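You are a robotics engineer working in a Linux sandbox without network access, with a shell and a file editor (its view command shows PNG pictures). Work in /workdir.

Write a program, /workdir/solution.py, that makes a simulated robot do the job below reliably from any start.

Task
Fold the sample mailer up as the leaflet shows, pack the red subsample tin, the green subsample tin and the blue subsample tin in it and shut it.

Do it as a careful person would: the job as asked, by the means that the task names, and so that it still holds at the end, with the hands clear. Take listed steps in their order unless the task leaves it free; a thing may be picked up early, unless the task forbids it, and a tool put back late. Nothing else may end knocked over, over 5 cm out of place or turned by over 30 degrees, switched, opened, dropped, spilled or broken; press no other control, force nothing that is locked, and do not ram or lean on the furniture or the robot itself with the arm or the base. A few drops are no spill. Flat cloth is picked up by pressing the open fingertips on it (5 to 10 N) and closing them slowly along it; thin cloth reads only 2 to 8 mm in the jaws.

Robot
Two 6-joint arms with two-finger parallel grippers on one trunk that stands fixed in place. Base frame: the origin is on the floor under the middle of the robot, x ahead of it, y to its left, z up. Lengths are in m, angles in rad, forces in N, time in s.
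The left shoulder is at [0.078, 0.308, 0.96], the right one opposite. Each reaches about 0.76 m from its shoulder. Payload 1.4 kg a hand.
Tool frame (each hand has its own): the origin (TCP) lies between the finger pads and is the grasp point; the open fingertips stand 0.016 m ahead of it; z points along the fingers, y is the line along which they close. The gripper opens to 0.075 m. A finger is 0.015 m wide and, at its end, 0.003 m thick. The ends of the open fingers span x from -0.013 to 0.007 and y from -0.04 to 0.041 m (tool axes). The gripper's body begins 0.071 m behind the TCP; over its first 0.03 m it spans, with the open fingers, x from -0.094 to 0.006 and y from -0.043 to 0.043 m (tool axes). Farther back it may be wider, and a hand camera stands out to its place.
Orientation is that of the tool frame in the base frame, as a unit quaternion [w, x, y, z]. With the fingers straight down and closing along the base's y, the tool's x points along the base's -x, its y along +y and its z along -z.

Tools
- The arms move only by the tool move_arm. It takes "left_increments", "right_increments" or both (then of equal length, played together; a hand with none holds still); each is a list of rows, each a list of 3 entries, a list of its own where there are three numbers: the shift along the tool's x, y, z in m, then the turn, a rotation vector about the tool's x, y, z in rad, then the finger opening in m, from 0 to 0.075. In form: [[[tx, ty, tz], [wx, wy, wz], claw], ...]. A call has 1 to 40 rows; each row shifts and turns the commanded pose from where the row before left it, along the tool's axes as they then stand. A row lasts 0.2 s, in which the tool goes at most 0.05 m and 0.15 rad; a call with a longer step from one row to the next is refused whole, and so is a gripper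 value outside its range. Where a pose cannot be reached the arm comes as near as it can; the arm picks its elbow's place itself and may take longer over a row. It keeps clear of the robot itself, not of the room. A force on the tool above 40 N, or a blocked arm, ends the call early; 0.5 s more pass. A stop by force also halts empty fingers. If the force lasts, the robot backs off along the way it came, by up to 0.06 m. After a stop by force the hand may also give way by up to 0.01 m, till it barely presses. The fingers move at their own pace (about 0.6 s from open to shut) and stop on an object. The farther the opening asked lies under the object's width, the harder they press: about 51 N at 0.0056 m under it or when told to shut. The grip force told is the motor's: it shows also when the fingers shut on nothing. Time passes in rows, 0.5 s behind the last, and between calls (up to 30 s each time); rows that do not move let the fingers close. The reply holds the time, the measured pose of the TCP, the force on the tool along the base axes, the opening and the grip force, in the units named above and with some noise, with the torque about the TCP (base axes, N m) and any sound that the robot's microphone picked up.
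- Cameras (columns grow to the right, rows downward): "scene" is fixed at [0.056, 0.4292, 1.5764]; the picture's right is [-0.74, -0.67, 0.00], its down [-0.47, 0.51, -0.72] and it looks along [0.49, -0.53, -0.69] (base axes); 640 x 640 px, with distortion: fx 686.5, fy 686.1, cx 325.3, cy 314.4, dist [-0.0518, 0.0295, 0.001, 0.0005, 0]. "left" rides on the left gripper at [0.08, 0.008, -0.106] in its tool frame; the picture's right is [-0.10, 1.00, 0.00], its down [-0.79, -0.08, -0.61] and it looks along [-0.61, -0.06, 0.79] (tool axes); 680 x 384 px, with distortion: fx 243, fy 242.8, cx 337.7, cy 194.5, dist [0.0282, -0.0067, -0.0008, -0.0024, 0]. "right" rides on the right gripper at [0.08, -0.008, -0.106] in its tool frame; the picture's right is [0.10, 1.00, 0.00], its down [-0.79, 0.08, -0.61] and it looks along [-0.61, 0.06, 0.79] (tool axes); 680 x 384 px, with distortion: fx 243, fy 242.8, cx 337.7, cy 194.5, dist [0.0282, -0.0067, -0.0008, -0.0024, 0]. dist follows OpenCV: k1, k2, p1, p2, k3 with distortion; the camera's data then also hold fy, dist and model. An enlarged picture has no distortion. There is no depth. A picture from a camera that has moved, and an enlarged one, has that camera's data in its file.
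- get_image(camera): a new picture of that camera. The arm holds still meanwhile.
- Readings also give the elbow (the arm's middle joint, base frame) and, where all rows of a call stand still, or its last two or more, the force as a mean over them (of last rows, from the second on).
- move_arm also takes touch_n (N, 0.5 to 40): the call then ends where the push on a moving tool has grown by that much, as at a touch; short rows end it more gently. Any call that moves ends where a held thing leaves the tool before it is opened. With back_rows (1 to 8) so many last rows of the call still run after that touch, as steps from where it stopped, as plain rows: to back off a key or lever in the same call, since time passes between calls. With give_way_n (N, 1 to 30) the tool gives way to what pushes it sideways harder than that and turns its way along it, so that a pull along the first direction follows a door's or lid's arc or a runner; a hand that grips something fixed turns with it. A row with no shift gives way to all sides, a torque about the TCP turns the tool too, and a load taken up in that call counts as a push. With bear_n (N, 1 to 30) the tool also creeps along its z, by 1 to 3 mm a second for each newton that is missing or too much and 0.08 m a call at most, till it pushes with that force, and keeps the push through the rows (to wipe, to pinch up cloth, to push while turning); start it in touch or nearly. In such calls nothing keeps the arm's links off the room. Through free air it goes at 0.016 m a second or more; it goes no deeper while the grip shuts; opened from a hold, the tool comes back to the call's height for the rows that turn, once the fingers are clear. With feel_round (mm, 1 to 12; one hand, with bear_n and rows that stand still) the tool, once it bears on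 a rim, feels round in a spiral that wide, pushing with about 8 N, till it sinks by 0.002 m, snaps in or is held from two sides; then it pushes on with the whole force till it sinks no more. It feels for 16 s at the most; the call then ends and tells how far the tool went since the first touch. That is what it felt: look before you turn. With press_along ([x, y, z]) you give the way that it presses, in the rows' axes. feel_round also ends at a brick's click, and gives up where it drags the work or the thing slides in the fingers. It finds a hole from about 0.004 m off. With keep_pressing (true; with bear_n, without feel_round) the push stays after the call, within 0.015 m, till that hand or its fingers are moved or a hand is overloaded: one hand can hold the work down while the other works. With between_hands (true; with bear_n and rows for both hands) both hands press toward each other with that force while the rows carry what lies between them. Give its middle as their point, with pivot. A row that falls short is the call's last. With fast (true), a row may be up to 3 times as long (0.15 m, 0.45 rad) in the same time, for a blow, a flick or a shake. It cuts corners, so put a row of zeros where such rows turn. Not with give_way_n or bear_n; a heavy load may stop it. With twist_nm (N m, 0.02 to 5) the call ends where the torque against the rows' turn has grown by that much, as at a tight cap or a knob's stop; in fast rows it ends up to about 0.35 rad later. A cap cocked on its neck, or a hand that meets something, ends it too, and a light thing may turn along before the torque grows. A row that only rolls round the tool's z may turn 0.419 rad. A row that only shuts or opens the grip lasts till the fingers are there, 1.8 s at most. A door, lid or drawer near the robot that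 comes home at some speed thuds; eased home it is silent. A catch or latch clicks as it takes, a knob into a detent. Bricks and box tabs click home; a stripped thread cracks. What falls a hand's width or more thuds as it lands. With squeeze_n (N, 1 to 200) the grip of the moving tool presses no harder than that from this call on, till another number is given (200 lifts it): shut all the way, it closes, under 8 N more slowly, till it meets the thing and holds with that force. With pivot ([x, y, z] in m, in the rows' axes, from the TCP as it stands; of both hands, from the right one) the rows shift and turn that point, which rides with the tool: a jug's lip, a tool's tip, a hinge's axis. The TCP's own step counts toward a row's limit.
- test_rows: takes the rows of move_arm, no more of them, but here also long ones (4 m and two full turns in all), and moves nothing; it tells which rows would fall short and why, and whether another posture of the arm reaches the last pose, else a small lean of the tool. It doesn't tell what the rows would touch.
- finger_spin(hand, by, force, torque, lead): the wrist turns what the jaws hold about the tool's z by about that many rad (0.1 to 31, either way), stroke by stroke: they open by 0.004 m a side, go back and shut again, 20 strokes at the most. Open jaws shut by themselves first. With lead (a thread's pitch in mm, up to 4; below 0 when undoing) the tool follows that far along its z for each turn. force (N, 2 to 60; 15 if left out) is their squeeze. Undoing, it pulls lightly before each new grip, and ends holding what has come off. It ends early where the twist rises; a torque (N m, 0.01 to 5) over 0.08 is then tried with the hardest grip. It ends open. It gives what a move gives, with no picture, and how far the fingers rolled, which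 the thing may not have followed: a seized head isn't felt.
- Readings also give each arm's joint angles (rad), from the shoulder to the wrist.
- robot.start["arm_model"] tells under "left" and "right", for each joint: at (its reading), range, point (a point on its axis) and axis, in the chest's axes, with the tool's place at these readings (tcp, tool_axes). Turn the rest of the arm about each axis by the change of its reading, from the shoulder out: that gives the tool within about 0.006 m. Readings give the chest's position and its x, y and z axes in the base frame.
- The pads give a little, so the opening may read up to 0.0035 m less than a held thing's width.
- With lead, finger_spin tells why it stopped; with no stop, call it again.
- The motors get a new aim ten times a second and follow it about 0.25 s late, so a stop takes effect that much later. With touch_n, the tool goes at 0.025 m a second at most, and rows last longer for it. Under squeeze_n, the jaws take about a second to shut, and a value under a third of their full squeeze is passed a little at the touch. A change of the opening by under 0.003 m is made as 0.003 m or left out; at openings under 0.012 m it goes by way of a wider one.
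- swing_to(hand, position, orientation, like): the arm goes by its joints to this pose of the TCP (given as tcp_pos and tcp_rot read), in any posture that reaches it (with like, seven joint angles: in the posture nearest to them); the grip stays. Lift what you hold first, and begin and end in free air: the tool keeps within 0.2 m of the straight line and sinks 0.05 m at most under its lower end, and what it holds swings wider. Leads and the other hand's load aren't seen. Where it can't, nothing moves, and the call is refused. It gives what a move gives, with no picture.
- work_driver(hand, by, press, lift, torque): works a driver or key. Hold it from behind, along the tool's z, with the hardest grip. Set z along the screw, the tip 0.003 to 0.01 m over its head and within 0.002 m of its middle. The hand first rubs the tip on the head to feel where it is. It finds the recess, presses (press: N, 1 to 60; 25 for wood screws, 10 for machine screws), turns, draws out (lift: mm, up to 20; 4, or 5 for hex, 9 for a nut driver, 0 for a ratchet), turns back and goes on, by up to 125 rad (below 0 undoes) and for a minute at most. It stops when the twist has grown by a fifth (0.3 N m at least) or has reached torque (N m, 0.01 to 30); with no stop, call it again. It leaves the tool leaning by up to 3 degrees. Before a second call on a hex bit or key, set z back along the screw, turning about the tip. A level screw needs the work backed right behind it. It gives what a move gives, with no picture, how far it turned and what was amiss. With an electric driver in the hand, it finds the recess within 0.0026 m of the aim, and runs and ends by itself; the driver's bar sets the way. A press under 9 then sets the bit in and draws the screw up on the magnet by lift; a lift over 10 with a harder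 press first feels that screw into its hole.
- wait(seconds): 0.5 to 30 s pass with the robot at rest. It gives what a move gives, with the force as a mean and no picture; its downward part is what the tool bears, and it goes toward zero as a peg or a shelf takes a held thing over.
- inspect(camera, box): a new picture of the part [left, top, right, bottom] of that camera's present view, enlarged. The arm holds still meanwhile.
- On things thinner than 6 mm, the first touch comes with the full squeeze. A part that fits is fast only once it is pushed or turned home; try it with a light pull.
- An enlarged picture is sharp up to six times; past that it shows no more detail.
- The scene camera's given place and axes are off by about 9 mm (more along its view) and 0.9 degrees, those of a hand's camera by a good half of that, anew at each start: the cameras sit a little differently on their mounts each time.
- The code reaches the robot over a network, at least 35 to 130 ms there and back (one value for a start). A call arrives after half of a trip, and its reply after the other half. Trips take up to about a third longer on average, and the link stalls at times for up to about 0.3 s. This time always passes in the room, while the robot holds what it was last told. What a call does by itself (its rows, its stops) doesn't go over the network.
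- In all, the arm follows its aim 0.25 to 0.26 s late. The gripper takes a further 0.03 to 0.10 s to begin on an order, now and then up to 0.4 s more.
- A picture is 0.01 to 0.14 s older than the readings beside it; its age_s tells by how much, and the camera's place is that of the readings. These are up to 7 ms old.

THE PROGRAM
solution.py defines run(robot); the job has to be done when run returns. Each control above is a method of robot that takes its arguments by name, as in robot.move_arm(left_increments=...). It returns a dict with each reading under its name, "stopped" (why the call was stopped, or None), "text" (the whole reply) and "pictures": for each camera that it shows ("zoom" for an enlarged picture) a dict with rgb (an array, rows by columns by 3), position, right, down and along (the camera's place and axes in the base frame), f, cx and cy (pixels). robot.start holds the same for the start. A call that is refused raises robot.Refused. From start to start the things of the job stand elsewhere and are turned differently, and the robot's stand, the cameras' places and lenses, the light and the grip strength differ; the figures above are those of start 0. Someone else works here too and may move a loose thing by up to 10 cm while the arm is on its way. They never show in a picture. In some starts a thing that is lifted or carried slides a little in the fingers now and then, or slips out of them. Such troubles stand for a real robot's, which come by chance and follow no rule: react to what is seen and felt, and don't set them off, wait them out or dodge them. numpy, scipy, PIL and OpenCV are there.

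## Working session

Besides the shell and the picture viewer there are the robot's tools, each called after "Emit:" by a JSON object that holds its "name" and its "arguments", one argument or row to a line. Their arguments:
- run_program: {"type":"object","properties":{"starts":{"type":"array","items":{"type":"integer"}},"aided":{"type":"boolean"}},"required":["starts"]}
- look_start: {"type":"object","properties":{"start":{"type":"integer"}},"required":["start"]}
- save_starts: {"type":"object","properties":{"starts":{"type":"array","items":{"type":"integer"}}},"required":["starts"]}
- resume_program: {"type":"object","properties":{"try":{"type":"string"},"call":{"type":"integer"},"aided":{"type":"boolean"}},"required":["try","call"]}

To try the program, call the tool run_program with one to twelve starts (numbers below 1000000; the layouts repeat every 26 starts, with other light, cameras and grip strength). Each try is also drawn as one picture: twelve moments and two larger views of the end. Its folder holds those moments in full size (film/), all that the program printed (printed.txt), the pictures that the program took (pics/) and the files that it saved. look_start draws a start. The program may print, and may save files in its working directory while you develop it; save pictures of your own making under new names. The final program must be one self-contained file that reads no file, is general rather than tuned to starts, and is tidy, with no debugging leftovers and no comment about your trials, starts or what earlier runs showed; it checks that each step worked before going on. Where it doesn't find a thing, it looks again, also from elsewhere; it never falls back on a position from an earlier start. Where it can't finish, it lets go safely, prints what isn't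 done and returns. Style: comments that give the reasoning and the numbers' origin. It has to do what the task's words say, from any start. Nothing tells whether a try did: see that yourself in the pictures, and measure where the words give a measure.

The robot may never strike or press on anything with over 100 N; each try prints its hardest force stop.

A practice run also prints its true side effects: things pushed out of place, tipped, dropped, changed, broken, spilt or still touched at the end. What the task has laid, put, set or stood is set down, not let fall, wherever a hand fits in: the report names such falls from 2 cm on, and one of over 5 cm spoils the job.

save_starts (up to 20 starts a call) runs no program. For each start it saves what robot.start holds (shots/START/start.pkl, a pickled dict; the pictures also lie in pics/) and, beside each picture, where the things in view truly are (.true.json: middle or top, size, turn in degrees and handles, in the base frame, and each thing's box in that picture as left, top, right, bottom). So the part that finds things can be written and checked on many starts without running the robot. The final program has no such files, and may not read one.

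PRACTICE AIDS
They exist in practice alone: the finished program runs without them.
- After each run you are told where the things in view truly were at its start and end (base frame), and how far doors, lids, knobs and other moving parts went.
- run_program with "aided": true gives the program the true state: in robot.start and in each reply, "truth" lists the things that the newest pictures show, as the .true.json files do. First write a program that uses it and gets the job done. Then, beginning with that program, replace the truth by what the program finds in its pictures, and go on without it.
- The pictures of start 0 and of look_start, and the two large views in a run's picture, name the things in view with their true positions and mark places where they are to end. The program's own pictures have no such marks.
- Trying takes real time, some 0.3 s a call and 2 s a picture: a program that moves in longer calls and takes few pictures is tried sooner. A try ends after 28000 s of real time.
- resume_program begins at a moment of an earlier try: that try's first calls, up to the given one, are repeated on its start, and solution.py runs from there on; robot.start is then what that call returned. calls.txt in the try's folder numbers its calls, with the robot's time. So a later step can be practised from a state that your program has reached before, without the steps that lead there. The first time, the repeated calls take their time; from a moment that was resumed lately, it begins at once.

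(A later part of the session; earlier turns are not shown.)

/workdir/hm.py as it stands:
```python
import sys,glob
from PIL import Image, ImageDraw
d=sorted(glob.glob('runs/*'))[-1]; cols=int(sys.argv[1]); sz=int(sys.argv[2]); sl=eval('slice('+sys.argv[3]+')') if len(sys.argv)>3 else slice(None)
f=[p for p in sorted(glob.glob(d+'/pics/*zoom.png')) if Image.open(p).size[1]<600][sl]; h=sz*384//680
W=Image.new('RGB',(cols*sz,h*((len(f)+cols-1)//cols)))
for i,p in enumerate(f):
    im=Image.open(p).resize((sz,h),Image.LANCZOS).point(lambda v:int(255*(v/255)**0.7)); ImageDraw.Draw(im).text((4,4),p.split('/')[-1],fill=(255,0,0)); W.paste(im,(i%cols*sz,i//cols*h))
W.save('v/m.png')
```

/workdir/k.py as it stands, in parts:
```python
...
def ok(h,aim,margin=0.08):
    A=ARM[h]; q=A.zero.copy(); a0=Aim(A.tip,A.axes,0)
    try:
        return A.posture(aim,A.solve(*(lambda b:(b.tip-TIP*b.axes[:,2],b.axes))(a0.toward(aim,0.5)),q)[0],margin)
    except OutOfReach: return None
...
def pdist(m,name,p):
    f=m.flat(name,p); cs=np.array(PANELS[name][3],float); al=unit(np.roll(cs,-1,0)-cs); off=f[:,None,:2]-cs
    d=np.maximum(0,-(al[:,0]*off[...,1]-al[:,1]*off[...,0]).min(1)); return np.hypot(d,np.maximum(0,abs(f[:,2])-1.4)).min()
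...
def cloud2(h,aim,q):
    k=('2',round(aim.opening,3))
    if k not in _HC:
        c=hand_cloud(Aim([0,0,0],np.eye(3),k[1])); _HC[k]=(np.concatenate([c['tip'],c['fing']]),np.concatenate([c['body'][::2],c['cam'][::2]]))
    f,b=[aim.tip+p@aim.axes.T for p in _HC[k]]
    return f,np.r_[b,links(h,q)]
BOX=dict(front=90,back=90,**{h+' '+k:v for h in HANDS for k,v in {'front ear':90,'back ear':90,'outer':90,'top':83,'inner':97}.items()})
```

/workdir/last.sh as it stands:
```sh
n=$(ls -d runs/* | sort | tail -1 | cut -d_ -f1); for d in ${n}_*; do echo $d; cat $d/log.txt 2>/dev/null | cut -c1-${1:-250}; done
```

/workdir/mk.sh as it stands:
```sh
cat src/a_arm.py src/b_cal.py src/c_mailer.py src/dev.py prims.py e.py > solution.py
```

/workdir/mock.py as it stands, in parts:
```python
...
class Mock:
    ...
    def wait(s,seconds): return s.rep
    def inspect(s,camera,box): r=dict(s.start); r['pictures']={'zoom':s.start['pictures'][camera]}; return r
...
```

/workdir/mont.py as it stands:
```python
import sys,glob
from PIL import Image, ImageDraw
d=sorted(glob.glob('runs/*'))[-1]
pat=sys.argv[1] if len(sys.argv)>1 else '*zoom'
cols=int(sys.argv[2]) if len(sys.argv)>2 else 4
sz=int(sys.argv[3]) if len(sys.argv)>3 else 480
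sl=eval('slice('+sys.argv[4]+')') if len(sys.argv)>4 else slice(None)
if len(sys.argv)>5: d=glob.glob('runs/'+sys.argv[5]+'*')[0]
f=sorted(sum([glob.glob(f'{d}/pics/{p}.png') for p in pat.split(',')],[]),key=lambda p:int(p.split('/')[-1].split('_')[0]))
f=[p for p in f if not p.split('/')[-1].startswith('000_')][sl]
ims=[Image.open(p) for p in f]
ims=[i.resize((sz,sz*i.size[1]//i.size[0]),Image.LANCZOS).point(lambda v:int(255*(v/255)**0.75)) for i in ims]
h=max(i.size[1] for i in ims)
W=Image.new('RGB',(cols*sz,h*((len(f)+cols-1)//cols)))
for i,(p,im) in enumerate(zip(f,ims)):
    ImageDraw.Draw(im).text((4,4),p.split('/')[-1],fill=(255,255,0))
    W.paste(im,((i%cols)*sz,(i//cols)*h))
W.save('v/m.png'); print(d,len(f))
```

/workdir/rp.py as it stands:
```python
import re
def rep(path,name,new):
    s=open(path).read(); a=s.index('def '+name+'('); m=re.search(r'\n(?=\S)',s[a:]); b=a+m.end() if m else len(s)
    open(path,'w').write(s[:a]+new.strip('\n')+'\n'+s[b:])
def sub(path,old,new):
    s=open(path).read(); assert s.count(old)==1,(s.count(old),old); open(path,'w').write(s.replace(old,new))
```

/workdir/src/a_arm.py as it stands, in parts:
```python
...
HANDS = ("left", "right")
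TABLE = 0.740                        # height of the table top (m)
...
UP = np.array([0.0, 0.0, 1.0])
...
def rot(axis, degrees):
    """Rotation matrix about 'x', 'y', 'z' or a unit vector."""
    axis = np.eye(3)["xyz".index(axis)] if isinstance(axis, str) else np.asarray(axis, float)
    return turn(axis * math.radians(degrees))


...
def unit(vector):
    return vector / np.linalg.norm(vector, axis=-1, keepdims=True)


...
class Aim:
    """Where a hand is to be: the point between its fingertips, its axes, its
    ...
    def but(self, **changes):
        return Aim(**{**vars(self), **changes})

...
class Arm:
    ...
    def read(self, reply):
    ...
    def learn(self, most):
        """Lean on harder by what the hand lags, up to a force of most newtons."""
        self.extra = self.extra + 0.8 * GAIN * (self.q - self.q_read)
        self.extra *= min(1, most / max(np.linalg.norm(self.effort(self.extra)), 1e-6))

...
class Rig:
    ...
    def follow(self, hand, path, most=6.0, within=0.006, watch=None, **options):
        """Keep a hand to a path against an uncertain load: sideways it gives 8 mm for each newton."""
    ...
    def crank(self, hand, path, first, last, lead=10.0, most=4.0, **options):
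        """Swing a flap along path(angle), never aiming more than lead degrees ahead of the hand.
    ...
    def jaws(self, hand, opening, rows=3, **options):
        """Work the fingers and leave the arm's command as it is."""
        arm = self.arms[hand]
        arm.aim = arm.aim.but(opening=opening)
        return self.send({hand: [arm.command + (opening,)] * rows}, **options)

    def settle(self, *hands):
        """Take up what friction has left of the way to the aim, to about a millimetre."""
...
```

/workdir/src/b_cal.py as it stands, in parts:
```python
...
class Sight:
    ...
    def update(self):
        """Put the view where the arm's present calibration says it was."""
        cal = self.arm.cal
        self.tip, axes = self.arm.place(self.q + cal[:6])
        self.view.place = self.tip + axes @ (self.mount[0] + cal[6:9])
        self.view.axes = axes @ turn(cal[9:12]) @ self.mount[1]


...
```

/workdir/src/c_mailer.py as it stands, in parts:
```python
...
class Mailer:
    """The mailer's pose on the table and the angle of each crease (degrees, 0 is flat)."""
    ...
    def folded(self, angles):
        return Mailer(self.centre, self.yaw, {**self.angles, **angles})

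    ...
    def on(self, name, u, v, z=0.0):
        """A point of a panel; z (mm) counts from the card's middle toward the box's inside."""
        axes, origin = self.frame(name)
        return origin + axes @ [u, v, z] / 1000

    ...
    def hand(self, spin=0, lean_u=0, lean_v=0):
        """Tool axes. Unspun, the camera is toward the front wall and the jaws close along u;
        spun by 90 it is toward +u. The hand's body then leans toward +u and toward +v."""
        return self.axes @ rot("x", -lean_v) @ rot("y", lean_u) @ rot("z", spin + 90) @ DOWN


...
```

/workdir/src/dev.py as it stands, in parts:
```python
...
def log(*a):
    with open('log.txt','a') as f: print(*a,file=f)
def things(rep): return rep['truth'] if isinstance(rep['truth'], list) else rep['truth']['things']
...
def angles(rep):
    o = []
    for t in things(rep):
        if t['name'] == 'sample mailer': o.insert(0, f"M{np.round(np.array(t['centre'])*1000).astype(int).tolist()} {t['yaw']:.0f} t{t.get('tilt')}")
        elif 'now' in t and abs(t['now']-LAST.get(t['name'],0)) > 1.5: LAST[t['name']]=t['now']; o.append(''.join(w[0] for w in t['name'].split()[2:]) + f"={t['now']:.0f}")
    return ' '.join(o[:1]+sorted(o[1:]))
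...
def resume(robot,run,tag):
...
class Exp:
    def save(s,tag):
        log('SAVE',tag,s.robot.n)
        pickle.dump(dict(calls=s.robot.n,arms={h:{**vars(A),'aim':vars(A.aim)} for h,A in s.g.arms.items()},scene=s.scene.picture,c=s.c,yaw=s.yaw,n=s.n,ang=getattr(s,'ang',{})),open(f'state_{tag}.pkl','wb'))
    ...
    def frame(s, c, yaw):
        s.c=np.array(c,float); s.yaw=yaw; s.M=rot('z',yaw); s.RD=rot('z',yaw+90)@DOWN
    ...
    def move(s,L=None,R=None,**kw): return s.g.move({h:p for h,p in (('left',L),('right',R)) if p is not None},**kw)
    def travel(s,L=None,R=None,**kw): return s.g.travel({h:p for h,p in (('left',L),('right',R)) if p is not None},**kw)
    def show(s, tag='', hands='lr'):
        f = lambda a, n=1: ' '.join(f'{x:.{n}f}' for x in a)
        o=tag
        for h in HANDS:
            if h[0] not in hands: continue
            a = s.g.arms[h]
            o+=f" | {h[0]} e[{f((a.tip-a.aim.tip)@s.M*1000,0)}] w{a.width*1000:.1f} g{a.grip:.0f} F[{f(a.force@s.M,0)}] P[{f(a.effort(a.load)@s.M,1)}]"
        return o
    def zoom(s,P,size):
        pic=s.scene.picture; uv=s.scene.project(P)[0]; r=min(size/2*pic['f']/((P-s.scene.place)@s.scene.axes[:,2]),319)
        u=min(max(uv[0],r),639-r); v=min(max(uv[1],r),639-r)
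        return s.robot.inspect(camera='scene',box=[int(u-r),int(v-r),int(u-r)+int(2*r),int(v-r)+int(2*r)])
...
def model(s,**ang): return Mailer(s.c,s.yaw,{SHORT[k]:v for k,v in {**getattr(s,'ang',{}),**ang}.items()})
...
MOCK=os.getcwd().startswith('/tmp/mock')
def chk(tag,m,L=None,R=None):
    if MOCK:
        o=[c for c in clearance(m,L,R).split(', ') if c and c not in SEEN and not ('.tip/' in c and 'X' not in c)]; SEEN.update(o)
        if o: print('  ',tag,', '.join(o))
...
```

```bash
cd /workdir && cat > s1.py <<'EOF'
from rp import *
rep('prims.py','shut','''
def shut(x,hand,B=113,r=30,U=30,lat=20,skip=False,BB=119):
    g=x.g; arm=g.arms[hand]; s=arm.side; other=HANDS[s<0]; m=x.model(); l0=m.angles['lid']; b0=m.angles['tuck']; now={'l':21,'tf':100}
    def look(t):
        q=x.robot.inspect(camera=other,box=[200,0,480,230]); a={} if MOCK else {''.join(w[0] for w in t['name'].split()[2:]):t['now'] for t in things(q) if 'now' in t}
        log(x.show(t,hand[0]),'|',' '.join(f"{k}={a[k]:.0f}" for k in ('l','tf') if k in a),angles(q).split(' t')[0]); now.update(a)
    def axes(th): return rot(m.axes[:,0],th)@m.hand(s*90,s*lat)
    def K(l,b,th,w=None,k=1,gap=0):
        a=m.folded({'lid':l,'tuck':b}); ax=axes(th); back=ax[:,1]*np.sign(ax[:,1]@m.axes[:,1]); p=a.on('tuck',s*U,209.2+r,-1.4-gap)
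        if w is None: n=a.frame('lid')[0][:,2]; w=(a.on('lid',0,200,-1.4)-p)@n/(back@n)
        F=k*np.interp(l,(20,34),(4.6,3))*rot(m.axes[:,0],np.interp(l,(-15,0,20,34),(0,0,18,8)))@-UP
        q=Aim(p+back*w/2+0.001*ax[:,2],ax,w,F); chk(f'K{l}',a,**{hand[0].upper():q,other[0].upper():g.arms[other].aim}); return q
    def A(b):
        return K(np.interp(b,(b0,80,100,B),(l0,-2,9,17)),b,np.interp(b,(b0,B),(20,0)),0.042,np.interp(b,(b0,b0+35),(0.1,1)))
    if not skip:
        p=K(l0,b0,20,0.042,0,8); g.travel({hand:p.but(tip=p.tip+0.03*UP)}); g.move({hand:p}); g.settle(hand); look('at')
        for bs in ((65,80),(90,100),(107,B)):
            g.follow(hand,[A(b) for b in bs],most=3.5,within=0.003,step=0.006); look(f'bent {bs[-1]}')
        x.save('t')
    W=K(30,B,-3).opening
    g.follow(hand,[K(22,B,-3,W+0.002),K(29,B,-3,W)],most=3.5,within=0.003,step=0.006); look('pinch')
    def tighten():
        nonlocal W
        for _ in range(2):
            if now['tf']>BB-5: break
            W=min(W-0.003,W*math.sin(math.radians(90-BB/2))/math.sin(math.radians(90-now['tf']/2))); g.jaws(hand,W,2); look('tight')
    tighten()
    for ls in ((36,44),(51,57),(62,67)):
        g.follow(hand,[K(l,B,l-31).but(opening=W) for l in ls],most=2,within=0.004,step=0.006); look(str(ls[-1]))
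        if ls[-1]<50: tighten()
    x.save('u')
    def D(l,th,w,F,d=70):
        a=m.folded({'lid':l}); ax=axes(th); back=ax[:,1]*np.sign(ax[:,1]@m.axes[:,1])
        return Aim(a.on('lid',s*U,109.4+d,-1.4)-back*w/2,ax,w,-F*UP)
    g.move({hand:[D(68,25,0.039,2.5),D(70,12,0.045,3),D(72,5,0.048,3)]},step=0.006); look('up')
    g.move({hand:[D(80,5,0.048,4),D(90,5,0.048,6),D(92,5,0.048,8)]},step=0.005); look('down'); x.robot.wait(seconds=12)
    p=D(90,5,0.048,0); g.move({hand:[p,p.but(tip=p.tip+0.01*UP),p.but(tip=p.tip+0.06*UP)]},step=0.01); look('free'); x.robot.wait(seconds=20); look('later')
''')
EOF
python3 s1.py; cat > e.py <<'EOF'
def run(robot):
    x=resume(robot,'090','t'); shut(x,'left',skip=True); x.save('v')
EOF
sh mk.sh; python3 mock.py 15
```

```text
   K30 L.tip/lid X27, L.tip/tuck X28
   K22 L.tip/tuck X30
   K29 L.tip/tuck X29
15 ok 27 28
```

Emit:
{"name": "resume_program", "arguments": {
  "try": "090_start15",
  "call": 556,
  "aided": true
}}

```text
start 15: the program ran to its end; ended at 815 s after 45 calls; force stops 0; side effects: none; picture: runs/091_start15/film.png
truly, at the start (base frame, m): sample mailer middle [0.427, -0.042, 0.741], turned -97.0 degrees; subsample tin middle [0.498, 0.216, 0.749], turned -120.0 degrees; sample mailer inside top [0.431, -0.042, 0.743], turned -97.0 degrees; subsample tin middle [0.609, 0.157, 0.749], turned -179.0 degrees; subsample tin middle [0.563, -0.313, 0.749], turned -100.0 degrees; sample mailer left front ear middle [0.361, 0.079, 0.741], turned to -0.0 degrees (shut 90.0, open 0.0); sample mailer left inner wall middle [0.448, 0.144, 0.741], turned to -0.0 degrees (shut 90.0, open 0.0); sample mailer left wall top middle [0.445, 0.112, 0.741], turned to -0.0 degrees (shut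 90.0, open 0.0); sample mailer left outer wall middle [0.441, 0.08, 0.741], turned to -0.0 degrees (shut 90.0, open 0.0); sample mailer right front ear middle [0.336, -0.144, 0.741], turned to -0.0 degrees (shut 90.0, open 0.0); sample mailer front wall middle [0.347, -0.032, 0.741], turned to 0.0 degrees (shut 90.0, open 0.0); sample mailer right outer wall middle [0.413, -0.163, 0.741], turned to -0.0 degrees (shut 90.0, open 0.0); sample mailer left back ear middle [0.518, 0.061, 0.741], turned to 0.0 degrees (shut 90.0, open 0.0); sample mailer right wall top middle [0.409, -0.195, 0.741], turned to -0.0 degrees (shut 90.0, open 0.0); sample mailer right inner wall middle [0.406, -0.227, 0.741], turned to -0.0 degrees (shut 90.0, open 0.0); sample mailer right back ear middle [0.493, -0.162, 0.741], turned to 0.0 degrees (shut 90.0, open 0.0)
truly, at the end (base frame, m): sample mailer middle [0.488, -0.062, 0.741], turned -104.0 degrees; subsample tin middle [0.494, -0.015, 0.752], turned 147.0 degrees; subsample tin middle [0.486, -0.058, 0.752], turned 84.0 degrees; subsample tin middle [0.47, -0.108, 0.752], turned -23.0 degrees; sample mailer tuck flap middle [0.448, -0.052, 0.869], turned to 57.2 degrees (shut 90.0, open 0.0); sample mailer left lid wing middle [0.509, 0.015, 0.823], turned to 95.1 degrees (shut 90.0, open 0.0); sample mailer front wall middle [0.439, -0.05, 0.77], turned to 90.5 degrees (shut 90.0, open 0.0); sample mailer lid middle [0.505, -0.066, 0.837], turned to 41.4 degrees (shut 90.0, open 0.0); sample mailer left wall top middle [0.51, 0.025, 0.8], turned to 81.5 degrees (shut 90.0, open 0.0); sample mailer right lid wing middle [0.471, -0.138, 0.823], turned to 100.3 degrees (shut 90.0, open 0.0); sample mailer right wall top middle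 [0.466, -0.15, 0.8], turned to 83.2 degrees (shut 90.0, open 0.0); sample mailer left front ear middle [0.483, 0.032, 0.769], turned to 89.5 degrees (shut 90.0, open 0.0); sample mailer left inner wall middle [0.509, 0.022, 0.772], turned to 97.7 degrees (shut 90.0, open 0.0); sample mailer right front ear middle [0.439, -0.142, 0.769], turned to 89.4 degrees (shut 90.0, open 0.0); sample mailer left outer wall middle [0.511, 0.029, 0.771], turned to 89.6 degrees (shut 90.0, open 0.0); sample mailer right outer wall middle [0.466, -0.153, 0.771], turned to 89.6 degrees (shut 90.0, open 0.0)
truly, parts that move: sample mailer left front ear turns from 90 (shut) to 0 (open) degrees: -0 at the start, -0 to 89.5 on the way, 89.5 at the end; sample mailer left inner wall turns from 90 (shut) to 0 (open) degrees: -0 at the start, -0 to 97.7 on the way, 97.7 at the end; sample mailer left wall top turns from 90 (shut) to 0 (open) degrees: -0 at the start, -0 to 81.5 on the way, 81.5 at the end; sample mailer left outer wall turns from 90 (shut) to 0 (open) degrees: -0 at the start, -0 to 89.6 on the way, 89.6 at the end; sample mailer right front ear turns from 90 (shut) to 0 (open) degrees: -0 at the start, -0 to 89.5 on the way, 89.4 at the end; sample mailer front wall turns from 90 (shut) to 0 (open) degrees: 0 at the start, 0 to 90.6 on the way, 90.5 at the end; sample mailer right outer wall turns from 90 (shut) to 0 (open) degrees: -0 at the start, -0 to 89.6 on the way, 89.6 at the end; sample mailer left back ear turns from 90 (shut) to 0 (open) degrees: 0 at the start, 0 to 89.5 on the way, 89.5 at the end
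```

```bash
cd /workdir && sh last.sh; python3 hm.py 4 380
```

```text
runs/091_start15
pinch | l e[-5 -6 -3] w34.8 g1 F[3 8 4] P[1.7 3.6 -2.4] | l=40 tf=84 M[448, -45, 741] -101
tight | l e[-3 -4 -1] w23.9 g0 F[1 6 2] P[1.7 3.6 -2.4] | l=46 tf=68 M[454, -47, 741] -102
tight | l e[-3 -5 -2] w15.3 g3 F[4 8 4] P[1.7 3.6 -2.4] | l=47 tf=68 M[456, -48, 741] -103
44 | l e[-5 -5 -4] w15.1 g0 F[1 4 2] P[1.1 2.0 -2.4] | l=61 tf=59 M[456, -48, 741] -103
tight | l e[-5 -4 -4] w8.3 g1 F[3 6 2] P[1.1 2.0 -2.4] | l=62 tf=59 M[456, -48, 741] -103
tight | l e[-5 -4 -4] w4.8 g0 F[2 4 1] P[1.1 2.0 -2.4] | l=63 tf=58 M[457, -48, 741] -103
57 | l e[-6 -6 -6] w4.6 g0 F[3 5 1] P[1.1 2.0 -2.3] | l=74 tf=57 M[454, -46, 741] -101
67 | l e[-5 -8 -7] w4.6 g0 F[1 -1 4] P[1.1 2.1 -3.2] | l=81 tf=57 M[454, -46, 741] -101
SAVE u 592
up | l e[-4 -4 -7] w48.0 g0 F[-3 -6 1] P[-0.0 -0.0 -3.0] | l=72 tf=57 M[475, -56, 741] -107
down | l e[-19 -28 -27] w47.8 g0 F[-0 1 2] P[-0.0 -0.0 -8.0] | l=63 tf=64 M[477, -56, 741] -107
free | l e[-1 2 -0] w48.0 g0 F[0 0 -2] P[0.0 0.0 0.0] | l=41 tf=57 M[488, -62, 741] -104
later | l e[-1 2 -0] w48.0 g0 F[0 0 -2] P[0.0 0.0 0.0] | l=41 tf=57 M[488, -62, 741] -104
SAVE v 601
```

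View /workdir/v/m.png

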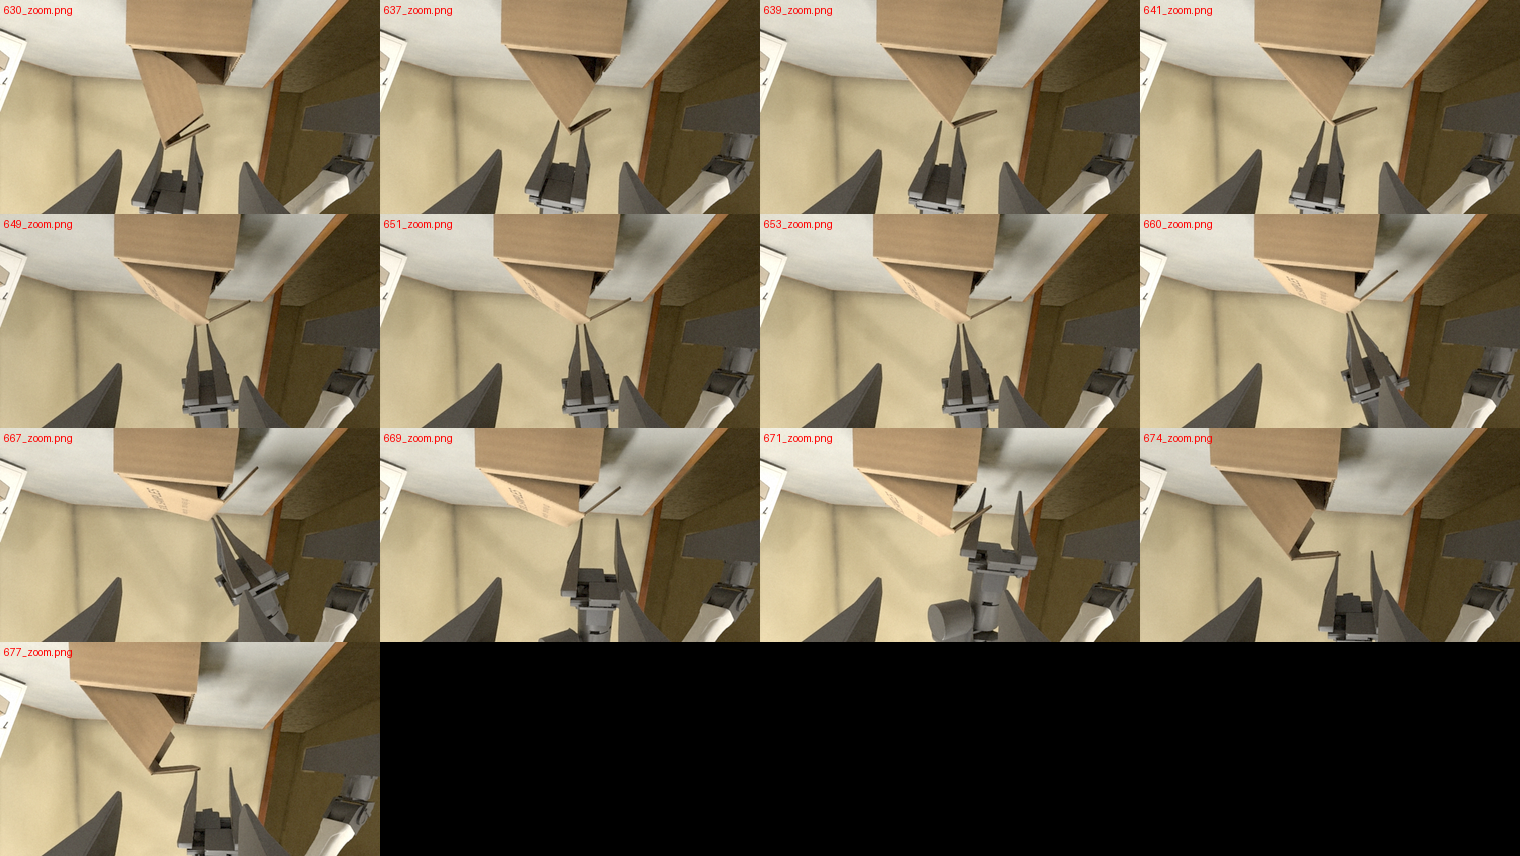

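```bash
cd /workdir && cat k.py
```

```text
import pickle,json,os,numpy as np
src=''.join(open(f'/workdir/src/{n}.py').read() for n in ('a_arm','b_cal','c_mailer','dev')); exec(src)
start=pickle.load(open('/workdir/shots/14/start.pkl','rb')); ARM={h:Arm(start,h) for h in HANDS}
def ok(h,aim,margin=0.08):
    A=ARM[h]; q=A.zero.copy(); a0=Aim(A.tip,A.axes,0)
    try:
        return A.posture(aim,A.solve(*(lambda b:(b.tip-TIP*b.axes[:,2],b.axes))(a0.toward(aim,0.5)),q)[0],margin)
    except OutOfReach: return None
def low(aim): return min(p[:,2].min() for k,p in hand_cloud(aim).items() if k!='tip')*1000-740
_HC={}
def cloud(aim):
    k=round(aim.opening,3)
    if k not in _HC:
        c=hand_cloud(Aim([0,0,0],np.eye(3),k)); _HC[k]=(np.concatenate([c['tip'],c['fing']]),np.concatenate([c['body'][::2],c['wrist'],c['cam'][::2]]))
    return [aim.tip+p@aim.axes.T for p in _HC[k]]
def pdist(m,name,p):
    f=m.flat(name,p); cs=np.array(PANELS[name][3],float); al=unit(np.roll(cs,-1,0)-cs); off=f[:,None,:2]-cs
    d=np.maximum(0,-(al[:,0]*off[...,1]-al[:,1]*off[...,0]).min(1)); return np.hypot(d,np.maximum(0,abs(f[:,2])-1.4)).min()
def gap(m,aim,ignore=(),skip=()):
    f,b=cloud(aim); al=np.r_[f,b]; o=[((b[:,2].min()-TABLE)*1000,'table')]
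    for n in PANELS:
        if n not in skip: o.append((pdist(m,n,b if n in ignore else al),n))
    return min(o)
def apart(a,b):
    from scipy.spatial import cKDTree
    return cKDTree(np.concatenate(cloud(a))).query(np.concatenate(cloud(b)))[0].min()*1000
def cyl(a,b,r,n=14):
    d=unit(b-a); e=unit(np.cross(d,[0.3,0.5,0.8])); f=np.cross(d,e); t=np.linspace(0,6.283,n,endpoint=False)
    ring=r*(np.outer(np.cos(t),e)+np.outer(np.sin(t),f))
    return np.concatenate([a+k*(b-a)+ring for k in np.linspace(0,1,2+int(np.linalg.norm(b-a)/0.015))])
def links(h,q):
    tcp,ax,J,P=ARM[h].chain(q); A=J[3:].T; c=P[4]+A[4]*((P[5]-P[4])@A[4]); A[4]=unit(c-P[4])
    return np.concatenate([cyl(c+0.036*A[4],c-0.076*A[4],0.032),cyl(P[3]-0.036*A[3],P[3]+0.036*A[3],0.032),cyl(c,c+ax[:,2]*0.09,0.031),cyl(P[3],P[3]+0.6*(P[2]-P[3]),0.035)])
def cloud2(h,aim,q):
    k=('2',round(aim.opening,3))
    if k not in _HC:
        c=hand_cloud(Aim([0,0,0],np.eye(3),k[1])); _HC[k]=(np.concatenate([c['tip'],c['fing']]),np.concatenate([c['body'][::2],c['cam'][::2]]))
    f,b=[aim.tip+p@aim.axes.T for p in _HC[k]]
    return f,np.r_[b,links(h,q)]
BOX=dict(front=90,back=90,**{h+' '+k:v for h in HANDS for k,v in {'front ear':90,'back ear':90,'outer':90,'top':83,'inner':97}.items()})
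```

```bash
cd /workdir && cat > s1.py <<'EOF'
exec(open('k.py').read())
from scipy.spatial import cKDTree
import itertools
poses=[Mailer([x,y,TABLE],yaw,{**BOX,'left wing':97,'right wing':97}) for x,y,yaw in ((0.42,-0.03,-97),(0.395,-0.03,-90),(0.445,-0.04,-104),(0.445,-0.03,-90),(0.395,-0.04,-104))]
def aimA(m,s,o,l,U=35): a=m.folded({'lid':l}); return Aim(a.on('lid',s*U,109.4+62,-3.5),m.hand(s*o[0],s*o[1],o[2]),0)
def aimB(m,s,o,l,b,r,U=30): a=m.folded({'lid':l,'tuck':b}); return Aim(a.on('tuck',s*U,209.2+r,-4),m.hand(s*o[0],s*o[1],o[2]),0)
def clear(m,h,aim,own):
    q=ok(h,aim)
    if q is None: return None
    f,b=cloud2(h,aim,q); f=f[np.linalg.norm(f-aim.tip,axis=1)>0.016]
    return min([(b[:,2].min()-TABLE)*1000]+[pdist(m,n,b) for n in ('lid','tuck','front','back','left top','right top')]+[3*pdist(m,n,f) for n in ('lid','tuck','front')]),np.r_[f,b]
for hA,hB in (('right','left'),('left','right')):
    sA,sB=ARM[hA].side,ARM[hB].side; As=[];Bs=[]
    for o in itertools.product((0,30,60,90),(15,30,45),(0,10,20)):
        R=[clear(m.folded({'lid':l,'tuck':110}),hA,aimA(m,sA,o,l),'lid') for m in poses for l in (50,67,90)]
        if all(R) and min(r[0] for r in R)>6: As.append((o,min(r[0] for r in R),R[0][1],R[1][1]))
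    for o in itertools.product((0,30,60,90),(0,15,30,45),(-40,-50,-60)):
        R=[clear(m.folded({'lid':l,'tuck':b}),hB,aimB(m,sB,o,l,b,r),'tuck') for m in poses for l,b,r in ((50,118,28),(67,110,28),(50,60,38))]
        if all(R) and min(r[0] for r in R)>6: Bs.append((o,min(r[0] for r in R),R[0][1],R[1][1]))
    print(hA,[(a[0],round(a[1])) for a in As]); print(hB,[(a[0],round(a[1])) for a in Bs])
    out=[(round(min(cKDTree(a[k]).query(b[k])[0].min() for k in (2,3))*1000),a[0],b[0]) for a in As for b in Bs]
    print(sorted(out,key=lambda t:-t[0]+t[1][1]*0.7+t[2][1]*0.7)[:14])
EOF
time python3 s1.py
```

```text
right [((0, 15, 0), 25), ((0, 15, 10), 21), ((0, 30, 0), 18), ((0, 30, 10), 16), ((0, 45, 0), 10), ((0, 45, 10), 9), ((30, 15, 0), 25), ((30, 15, 10), 27), ((30, 30, 0), 23), ((30, 30, 10), 26), ((30, 45, 0), 13), ((30, 45, 10), 16), ((30, 45, 20), 11), ((60, 15, 0), 23), ((60, 15, 10), 30), ((60, 30, 0), 18), ((60, 30, 10), 25), ((60, 45, 0), 11), ((60, 45, 10), 18), ((60, 45, 20), 13), ((90, 15, 0), 25), ((90, 15, 10), 31), ((90, 30, 0), 18), ((90, 30, 10), 23), ((90, 30, 20), 28), ((90, 45, 0), 10), ((90, 45, 10), 14), ((90, 45, 20), 18)]
left [((0, 0, -60), 13), ((0, 15, -60), 9), ((30, 0, -60), 13), ((30, 15, -60), 14), ((30, 30, -60), 13), ((30, 45, -60), 11), ((60, 0, -50), 10), ((60, 0, -60), 17), ((60, 15, -40), 7), ((60, 15, -50), 15), ((60, 15, -60), 23), ((60, 30, -40), 10), ((60, 30, -50), 19), ((60, 30, -60), 20), ((60, 45, -40), 8), ((60, 45, -50), 12), ((60, 45, -60), 13), ((90, 0, -40), 16), ((90, 0, -50), 21), ((90, 0, -60), 20), ((90, 15, -40), 21), ((90, 15, -50), 28), ((90, 15, -60), 26), ((90, 30, -40), 15), ((90, 30, -50), 21), ((90, 30, -60), 19), ((90, 45, -40), 8), ((90, 45, -50), 12), ((90, 45, -60), 11)]
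[(69, (30, 15, 10), (90, 15, -60)), (58, (30, 15, 10), (90, 0, -60)), (76, (30, 15, 10), (90, 30, -60)), (53, (0, 15, 10), (90, 0, -60)), (74, (0, 30, 10), (0, 15, -60)), (74, (30, 30, 10), (90, 15, -60)), (73, (60, 15, 10), (90, 30, -60)), (82, (30, 45, 20), (0, 15, -60)), (71, (30, 45, 20), (90, 0, -60)), (60, (0, 30, 10), (0, 0, -60)), (60, (30, 30, 10), (90, 0, -60)), (80, (0, 45, 10), (0, 15, -60)), (80, (30, 15, 10), (90, 45, -60)), (59, (60, 15, 10), (90, 15, -60))]
left [((0, 30, 0), 18), ((0, 45, 0), 10), ((30, 30, 0), 23), ((30, 45, 0), 13), ((60, 15, 0), 23), ((60, 30, 0), 18), ((60, 45, 0), 11), ((60, 45, 10), 18), ((90, 15, 0), 25), ((90, 30, 0), 18), ((90, 45, 0), 10), ((90, 45, 10), 14)]
right [((0, 0, -60), 13), ((0, 15, -60), 9), ((30, 0, -60), 13), ((30, 15, -60), 14), ((30, 30, -60), 13), ((30, 45, -60), 11), ((60, 0, -50), 10), ((60, 0, -60), 17), ((60, 15, -40), 7), ((60, 15, -50), 15), ((60, 15, -60), 23), ((60, 30, -40), 10), ((60, 30, -50), 19), ((60, 30, -60), 20), ((60, 45, -40), 8), ((60, 45, -50), 12), ((90, 0, -40), 16), ((90, 0, -50), 21), ((90, 0, -60), 20), ((90, 15, -40), 21), ((90, 15, -50), 28), ((90, 15, -60), 26), ((90, 30, -40), 15), ((90, 30, -50), 21), ((90, 30, -60), 19), ((90, 45, -40), 8), ((90, 45, -50), 12)]
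[(77, (30, 30, 0), (90, 30, -60)), (76, (0, 45, 0), (0, 15, -60)), (65, (60, 15, 0), (90, 30, -60)), (64, (0, 30, 0), (0, 15, -60)), (73, (60, 30, 0), (90, 30, -60)), (71, (0, 30, 0), (60, 30, -60)), (60, (30, 30, 0), (90, 15, -60)), (70, (30, 45, 0), (0, 15, -60)), (70, (60, 45, 10), (0, 15, -60)), (80, (30, 30, 0), (30, 45, -60)), (80, (30, 30, 0), (90, 45, -50)), (80, (30, 45, 0), (90, 30, -60)), (48, (0, 30, 0), (0, 0, -60)), (79, (0, 30, 0), (30, 45, -60))]
real	1m9.857s
user	1m8.664s
sys	0m0.298s
```

```bash
cd /workdir && cat > s1.py <<'EOF'
from rp import *
rep('prims.py','shut','''
def shut(x,hand='left',B=118,L=50,skip=False):
    g=x.g; arm=g.arms[hand]; s=arm.side; other=HANDS[s<0]; m=x.model(); l0=m.angles['lid']; b0=m.angles['tuck']; V=m.axes[:,1]
    def look(t,cam=hand):
        r=x.zoom(x.W(0,0,70),0.3); q=x.robot.inspect(camera=cam,box=[120,0,560,300]); a={}
        for rep in (r,q):
            if not MOCK: a.update({''.join(w[0] for w in t['name'].split()[2:]):t['now'] for t in things(rep) if 'now' in t})
        log(x.show(t),'|',' '.join(f"{k}={a[k]:.0f}" for k in ('l','tf') if k in a),angles(r).split(' t')[0])
    def T(l,b,r,lean,F=(0,0,0),gap=0):
        a=m.folded({'lid':l,'tuck':b}); p=Aim(a.on('tuck',s*28,209.2+r,-4-gap),m.hand(s*90,s*20,-lean),0,F)
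        chk(f'T{l},{b}',a,**{hand[0].upper():p,other[0].upper():g.arms[other].aim}); return p
    def A(l,F,gap=0,d=62):
        a=m.folded({'lid':l,'tuck':100}); p=Aim(a.on('lid',-s*32,109.4+d,-4-gap),m.hand(-s*60,-s*20,5),0,-F*unit(UP+0.4*V*(90-l)/40))
        chk(f'A{l}',a,**{other[0].upper():p}); return p
    def P(l):
        return T(l,np.interp(l,(l0,0,20,45),(b0,66,71,69)),33,np.interp(l,(l0,45),(8,45)),-UP*np.interp(l,(l0,0),(0.5,2)))
    if not skip:
        p=T(l0,b0,33,8,gap=8); g.travel({hand:p.but(tip=p.tip+0.03*UP)}); g.move({hand:p}); g.settle(hand); look('at')
        g.crank(hand,P,l0,42,lead=10,most=1.5); look('over'); x.save('t')
    p=A(36,0,8); g.travel({other:p.but(tip=p.tip+0.05*UP-0.04*s*m.axes[:,0])}); g.move({other:p}); g.settle(other)
    g.move({other:[A(42,2),A(L,2.8)]},step=0.005); look('held',other)
    def Q(l,b,r):
        n=m.folded({'lid':l,'tuck':b}).frame('tuck')[0]
        return T(l,b,r,55,n@[0,-0.2,1]*np.interp(b,(55,100),(0.3,4.6)))
    for b,r in ((70,36),(88,33),(104,30),(B,28)):
        g.move({hand:Q(L,b,r),other:A(L,np.interp(b,(70,B),(2.8,4.5)))},step=0.005,leaning=True); arm.learn(2.5); look(f'bent {b}',other)
    x.save('u')
    for l,b in ((58,B-2),(67,B-8)):
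        g.move({hand:Q(l,b,27),other:A(l,4.5)},step=0.005,leaning=True); look(f'down {l}',other)
    p=T(67,70,27,55); g.move({hand:[p,p.but(tip=p.tip-0.04*p.axes[:,2])],other:A(70,4)},step=0.008); look('off')
    x.save('w')
    g.move({other:[A(80,5,d=66),A(90,7,d=68),A(92,10,d=68)]},step=0.005); look('down'); x.robot.wait(seconds=12)
    p=A(90,0,d=68); g.move({other:[p,p.but(tip=p.tip+0.01*UP),p.but(tip=p.tip+0.06*UP)]},step=0.01); look('free'); x.robot.wait(seconds=20); look('later')
''')
EOF
python3 s1.py; cat > e.py <<'EOF'
def run(robot):
    x=resume(robot,'089','s2'); shut(x,'left'); x.save('v')
EOF
sh mk.sh; python3 mock.py 15
```

```text
15 call 0 the left hand cannot reach [ 0.506 -0.025  0.959] [2]
```

```bash
cd /workdir && python3 - <<'EOF'
from rp import *
sub('prims.py',"np.interp(l,(l0,45),(8,45))","np.interp(l,(l0,45),(18,45))")
sub('prims.py',"p=T(l0,b0,33,8,gap=8); g.travel({hand:p.but(tip=p.tip+0.03*UP)})","p=T(l0,b0,33,18,gap=8); g.travel({hand:p.but(tip=p.tip+0.025*UP)})")
EOF
sh mk.sh; python3 mock.py 15
```

```text
   A42 R.tip/lid X1
   A50 R.tip/lid X0
15 ok 22 33
```

Emit:
{"name": "resume_program", "arguments": {
  "try": "089_start15",
  "call": 530,
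  "aided": true
}}

```text
start 15: the program ran to its end; ended at 791 s after 52 calls; force stops 0; side effects: none; picture: runs/092_start15/film.png
truly, at the start (base frame, m): sample mailer middle [0.427, -0.042, 0.741], turned -97.0 degrees; subsample tin middle [0.498, 0.216, 0.749], turned -120.0 degrees; sample mailer inside top [0.431, -0.042, 0.743], turned -97.0 degrees; subsample tin middle [0.609, 0.157, 0.749], turned -179.0 degrees; subsample tin middle [0.563, -0.313, 0.749], turned -100.0 degrees; sample mailer left front ear middle [0.361, 0.079, 0.741], turned to -0.0 degrees (shut 90.0, open 0.0); sample mailer left inner wall middle [0.448, 0.144, 0.741], turned to -0.0 degrees (shut 90.0, open 0.0); sample mailer left wall top middle [0.445, 0.112, 0.741], turned to -0.0 degrees (shut 90.0, open 0.0); sample mailer left outer wall middle [0.441, 0.08, 0.741], turned to -0.0 degrees (shut 90.0, open 0.0); sample mailer right front ear middle [0.336, -0.144, 0.741], turned to -0.0 degrees (shut 90.0, open 0.0); sample mailer front wall middle [0.347, -0.032, 0.741], turned to 0.0 degrees (shut 90.0, open 0.0); sample mailer right outer wall middle [0.413, -0.163, 0.741], turned to -0.0 degrees (shut 90.0, open 0.0); sample mailer left back ear middle [0.518, 0.061, 0.741], turned to 0.0 degrees (shut 90.0, open 0.0); sample mailer right wall top middle [0.409, -0.195, 0.741], turned to -0.0 degrees (shut 90.0, open 0.0); sample mailer right inner wall middle [0.406, -0.227, 0.741], turned to -0.0 degrees (shut 90.0, open 0.0); sample mailer right back ear middle [0.493, -0.162, 0.741], turned to 0.0 degrees (shut 90.0, open 0.0)
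truly, at the end (base frame, m): sample mailer middle [0.435, -0.056, 0.741], turned -124.0 degrees; subsample tin middle [0.462, -0.014, 0.752], turned 128.0 degrees; sample mailer inside top [0.439, -0.058, 0.743], turned -124.0 degrees; subsample tin middle [0.439, -0.052, 0.752], turned 64.0 degrees; subsample tin middle [0.406, -0.096, 0.752], turned -44.0 degrees; sample mailer lid middle [0.443, -0.061, 0.828], turned to 53.3 degrees (shut 90.0, open 0.0); sample mailer tuck flap middle [0.389, -0.024, 0.854], turned to 42.2 degrees (shut 90.0, open 0.0); sample mailer right lid wing middle [0.389, -0.119, 0.812], turned to 100.4 degrees (shut 90.0, open 0.0); sample mailer right wall top middle [0.384, -0.13, 0.8], turned to 83.3 degrees (shut 90.0, open 0.0); sample mailer front wall middle [0.393, -0.027, 0.77], turned to 90.9 degrees (shut 90.0, open 0.0); sample mailer right inner wall middle [0.387, -0.127, 0.772], turned to 95.9 degrees (shut 90.0, open 0.0); sample mailer back wall middle [0.477, -0.084, 0.771], turned to 91.3 degrees (shut 90.0, open 0.0); sample mailer right outer wall middle [0.383, -0.133, 0.771], turned to 89.6 degrees (shut 90.0, open 0.0); sample mailer left lid wing middle [0.478, 0.012, 0.812], turned to 95.1 degrees (shut 90.0, open 0.0); sample mailer right front ear middle [0.361, -0.114, 0.769], turned to 89.5 degrees (shut 90.0, open 0.0); sample mailer left wall top middle [0.486, 0.019, 0.8], turned to 81.5 degrees (shut 90.0, open 0.0)
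truly, parts that move: sample mailer left front ear turns from 90 (shut) to 0 (open) degrees: -0 at the start, -0 to 89.5 on the way, 89.5 at the end; sample mailer left inner wall turns from 90 (shut) to 0 (open) degrees: -0 at the start, -0 to 97.7 on the way, 97.7 at the end; sample mailer left wall top turns from 90 (shut) to 0 (open) degrees: -0 at the start, -0 to 81.5 on the way, 81.5 at the end; sample mailer left outer wall turns from 90 (shut) to 0 (open) degrees: -0 at the start, -0 to 89.6 on the way, 89.6 at the end; sample mailer right front ear turns from 90 (shut) to 0 (open) degrees: -0 at the start, -0 to 89.5 on the way, 89.5 at the end; sample mailer front wall turns from 90 (shut) to 0 (open) degrees: 0 at the start, 0 to 91.3 on the way, 90.9 at the end; sample mailer right outer wall turns from 90 (shut) to 0 (open) degrees: -0 at the start, -0 to 89.6 on the way, 89.6 at the end; sample mailer left back ear turns from 90 (shut) to 0 (open) degrees: 0 at the start, 0 to 89.4 on the way, 89.4 at the end
```

```bash
cd /workdir && sh last.sh; python3 mont.py '*zoom' 7 260 -28,None
```

```text
runs/092_start15
at | l e[3 2 3] w0.0 g41 F[-5 -8 -3] P[0.0 0.0 0.0] | r e[1 2 -0] w75.0 g0 F[1 -4 0] P[0.0 0.0 0.0] | l=-15 tf=53 M[438, -45, 741] -97
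over | l e[-1 -3 2] w0.0 g40 F[-0 0 4] P[0.6 1.1 -2.9] | r e[0 3 0] w75.0 g0 F[2 -4 0] P[0.0 0.0 0.0] | l=37 tf=70 M[439, -45, 741] -97
SAVE t 544
held | l e[-1 -3 1] w0.0 g41 F[0 -0 4] P[0.6 1.1 -2.9] | r e[4 3 -5] w0.0 g41 F[-3 10 1] P[-0.0 -1.0 -2.6] | l=38 tf=71 M[428, -48, 741] -106
bent 70 | l e[-2 -2 -2] w0.0 g40 F[-0 -0 5] P[0.4 2.2 -2.6] | r e[2 -3 -6] w0.0 g40 F[-2 6 1] P[-0.0 -1.0 -2.6] | l=46 tf=75 M[428, -48, 741] -106
bent 88 | l e[-4 4 3] w0.0 g41 F[-4 -5 5] P[1.2 4.8 -3.1] | r e[3 -1 -7] w0.0 g41 F[-1 3 -0] P[0.0 -1.3 -3.2] | l=48 tf=80 M[435, -52, 741] -112
bent 104 | l e[-4 4 4] w0.0 g41 F[-4 -5 4] P[1.6 4.9 -2.1] | r e[4 -1 -6] w0.0 g41 F[1 1 0] P[-0.0 -1.5 -3.7] | l=49 tf=79 M[440, -55, 741] -117
bent 118 | l e[-0 6 10] w0.0 g41 F[-4 -6 3] P[2.4 4.6 -0.5] | r e[6 -1 -6] w0.0 g40 F[1 0 2] P[0.0 -1.7 -4.2] | l=50 tf=73 M[443, -58, 741] -121
SAVE u 563
down 58 | l e[-1 6 11] w0.0 g41 F[-1 -0 4] P[1.3 3.9 -1.6] | r e[5 1 -6] w0.0 g41 F[-3 8 3] P[-0.0 -1.4 -4.3] | l=57 tf=69 M[443, -59, 741] -121
down 67 | l e[-2 6 7] w0.0 g40 F[-1 1 3] P[1.2 3.8 -1.5] | r e[4 1 -7] w0.0 g40 F[-3 8 2] P[0.0 -1.0 -4.4] | l=68 tf=62 M[443, -59, 741] -121
off | l e[-1 -2 -0] w0.0 g41 F[3 3 -4] P[0.0 0.0 0.0] | r e[3 2 -5] w0.0 g41 F[-4 6 2] P[-0.0 -0.8 -3.9] | l=69 tf=53 M[443, -59, 741] -121
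SAVE w 572
down | l e[-1 -2 -1] w0.0 g40 F[3 3 -4] P[0.0 0.0 0.0] | r e[3 10 4] w0.0 g41 F[1 4 16] P[-0.0 0.2 -10.0] | l=86 tf=41 M[443, -59, 741] -121
free | l e[-2 -3 -1] w0.0 g41 F[3 4 -3] P[0.0 0.0 0.0] | r e[2 2 0] w0.0 g40 F[0 -1 -2] P[0.0 0.0 0.0] | l=53 tf=42 M[435, -56, 741] -124
later | l e[-2 -3 -1] w0.0 g41 F[3 4 -3] P[0.0 0.0 0.0] | r e[2 2 0] w0.0 g40 F[0 -1 -2] P[0.0 0.0 0.0] | l=53 tf=42 M[435, -56, 741] -124
SAVE v 582
runs/092_start15 27
```

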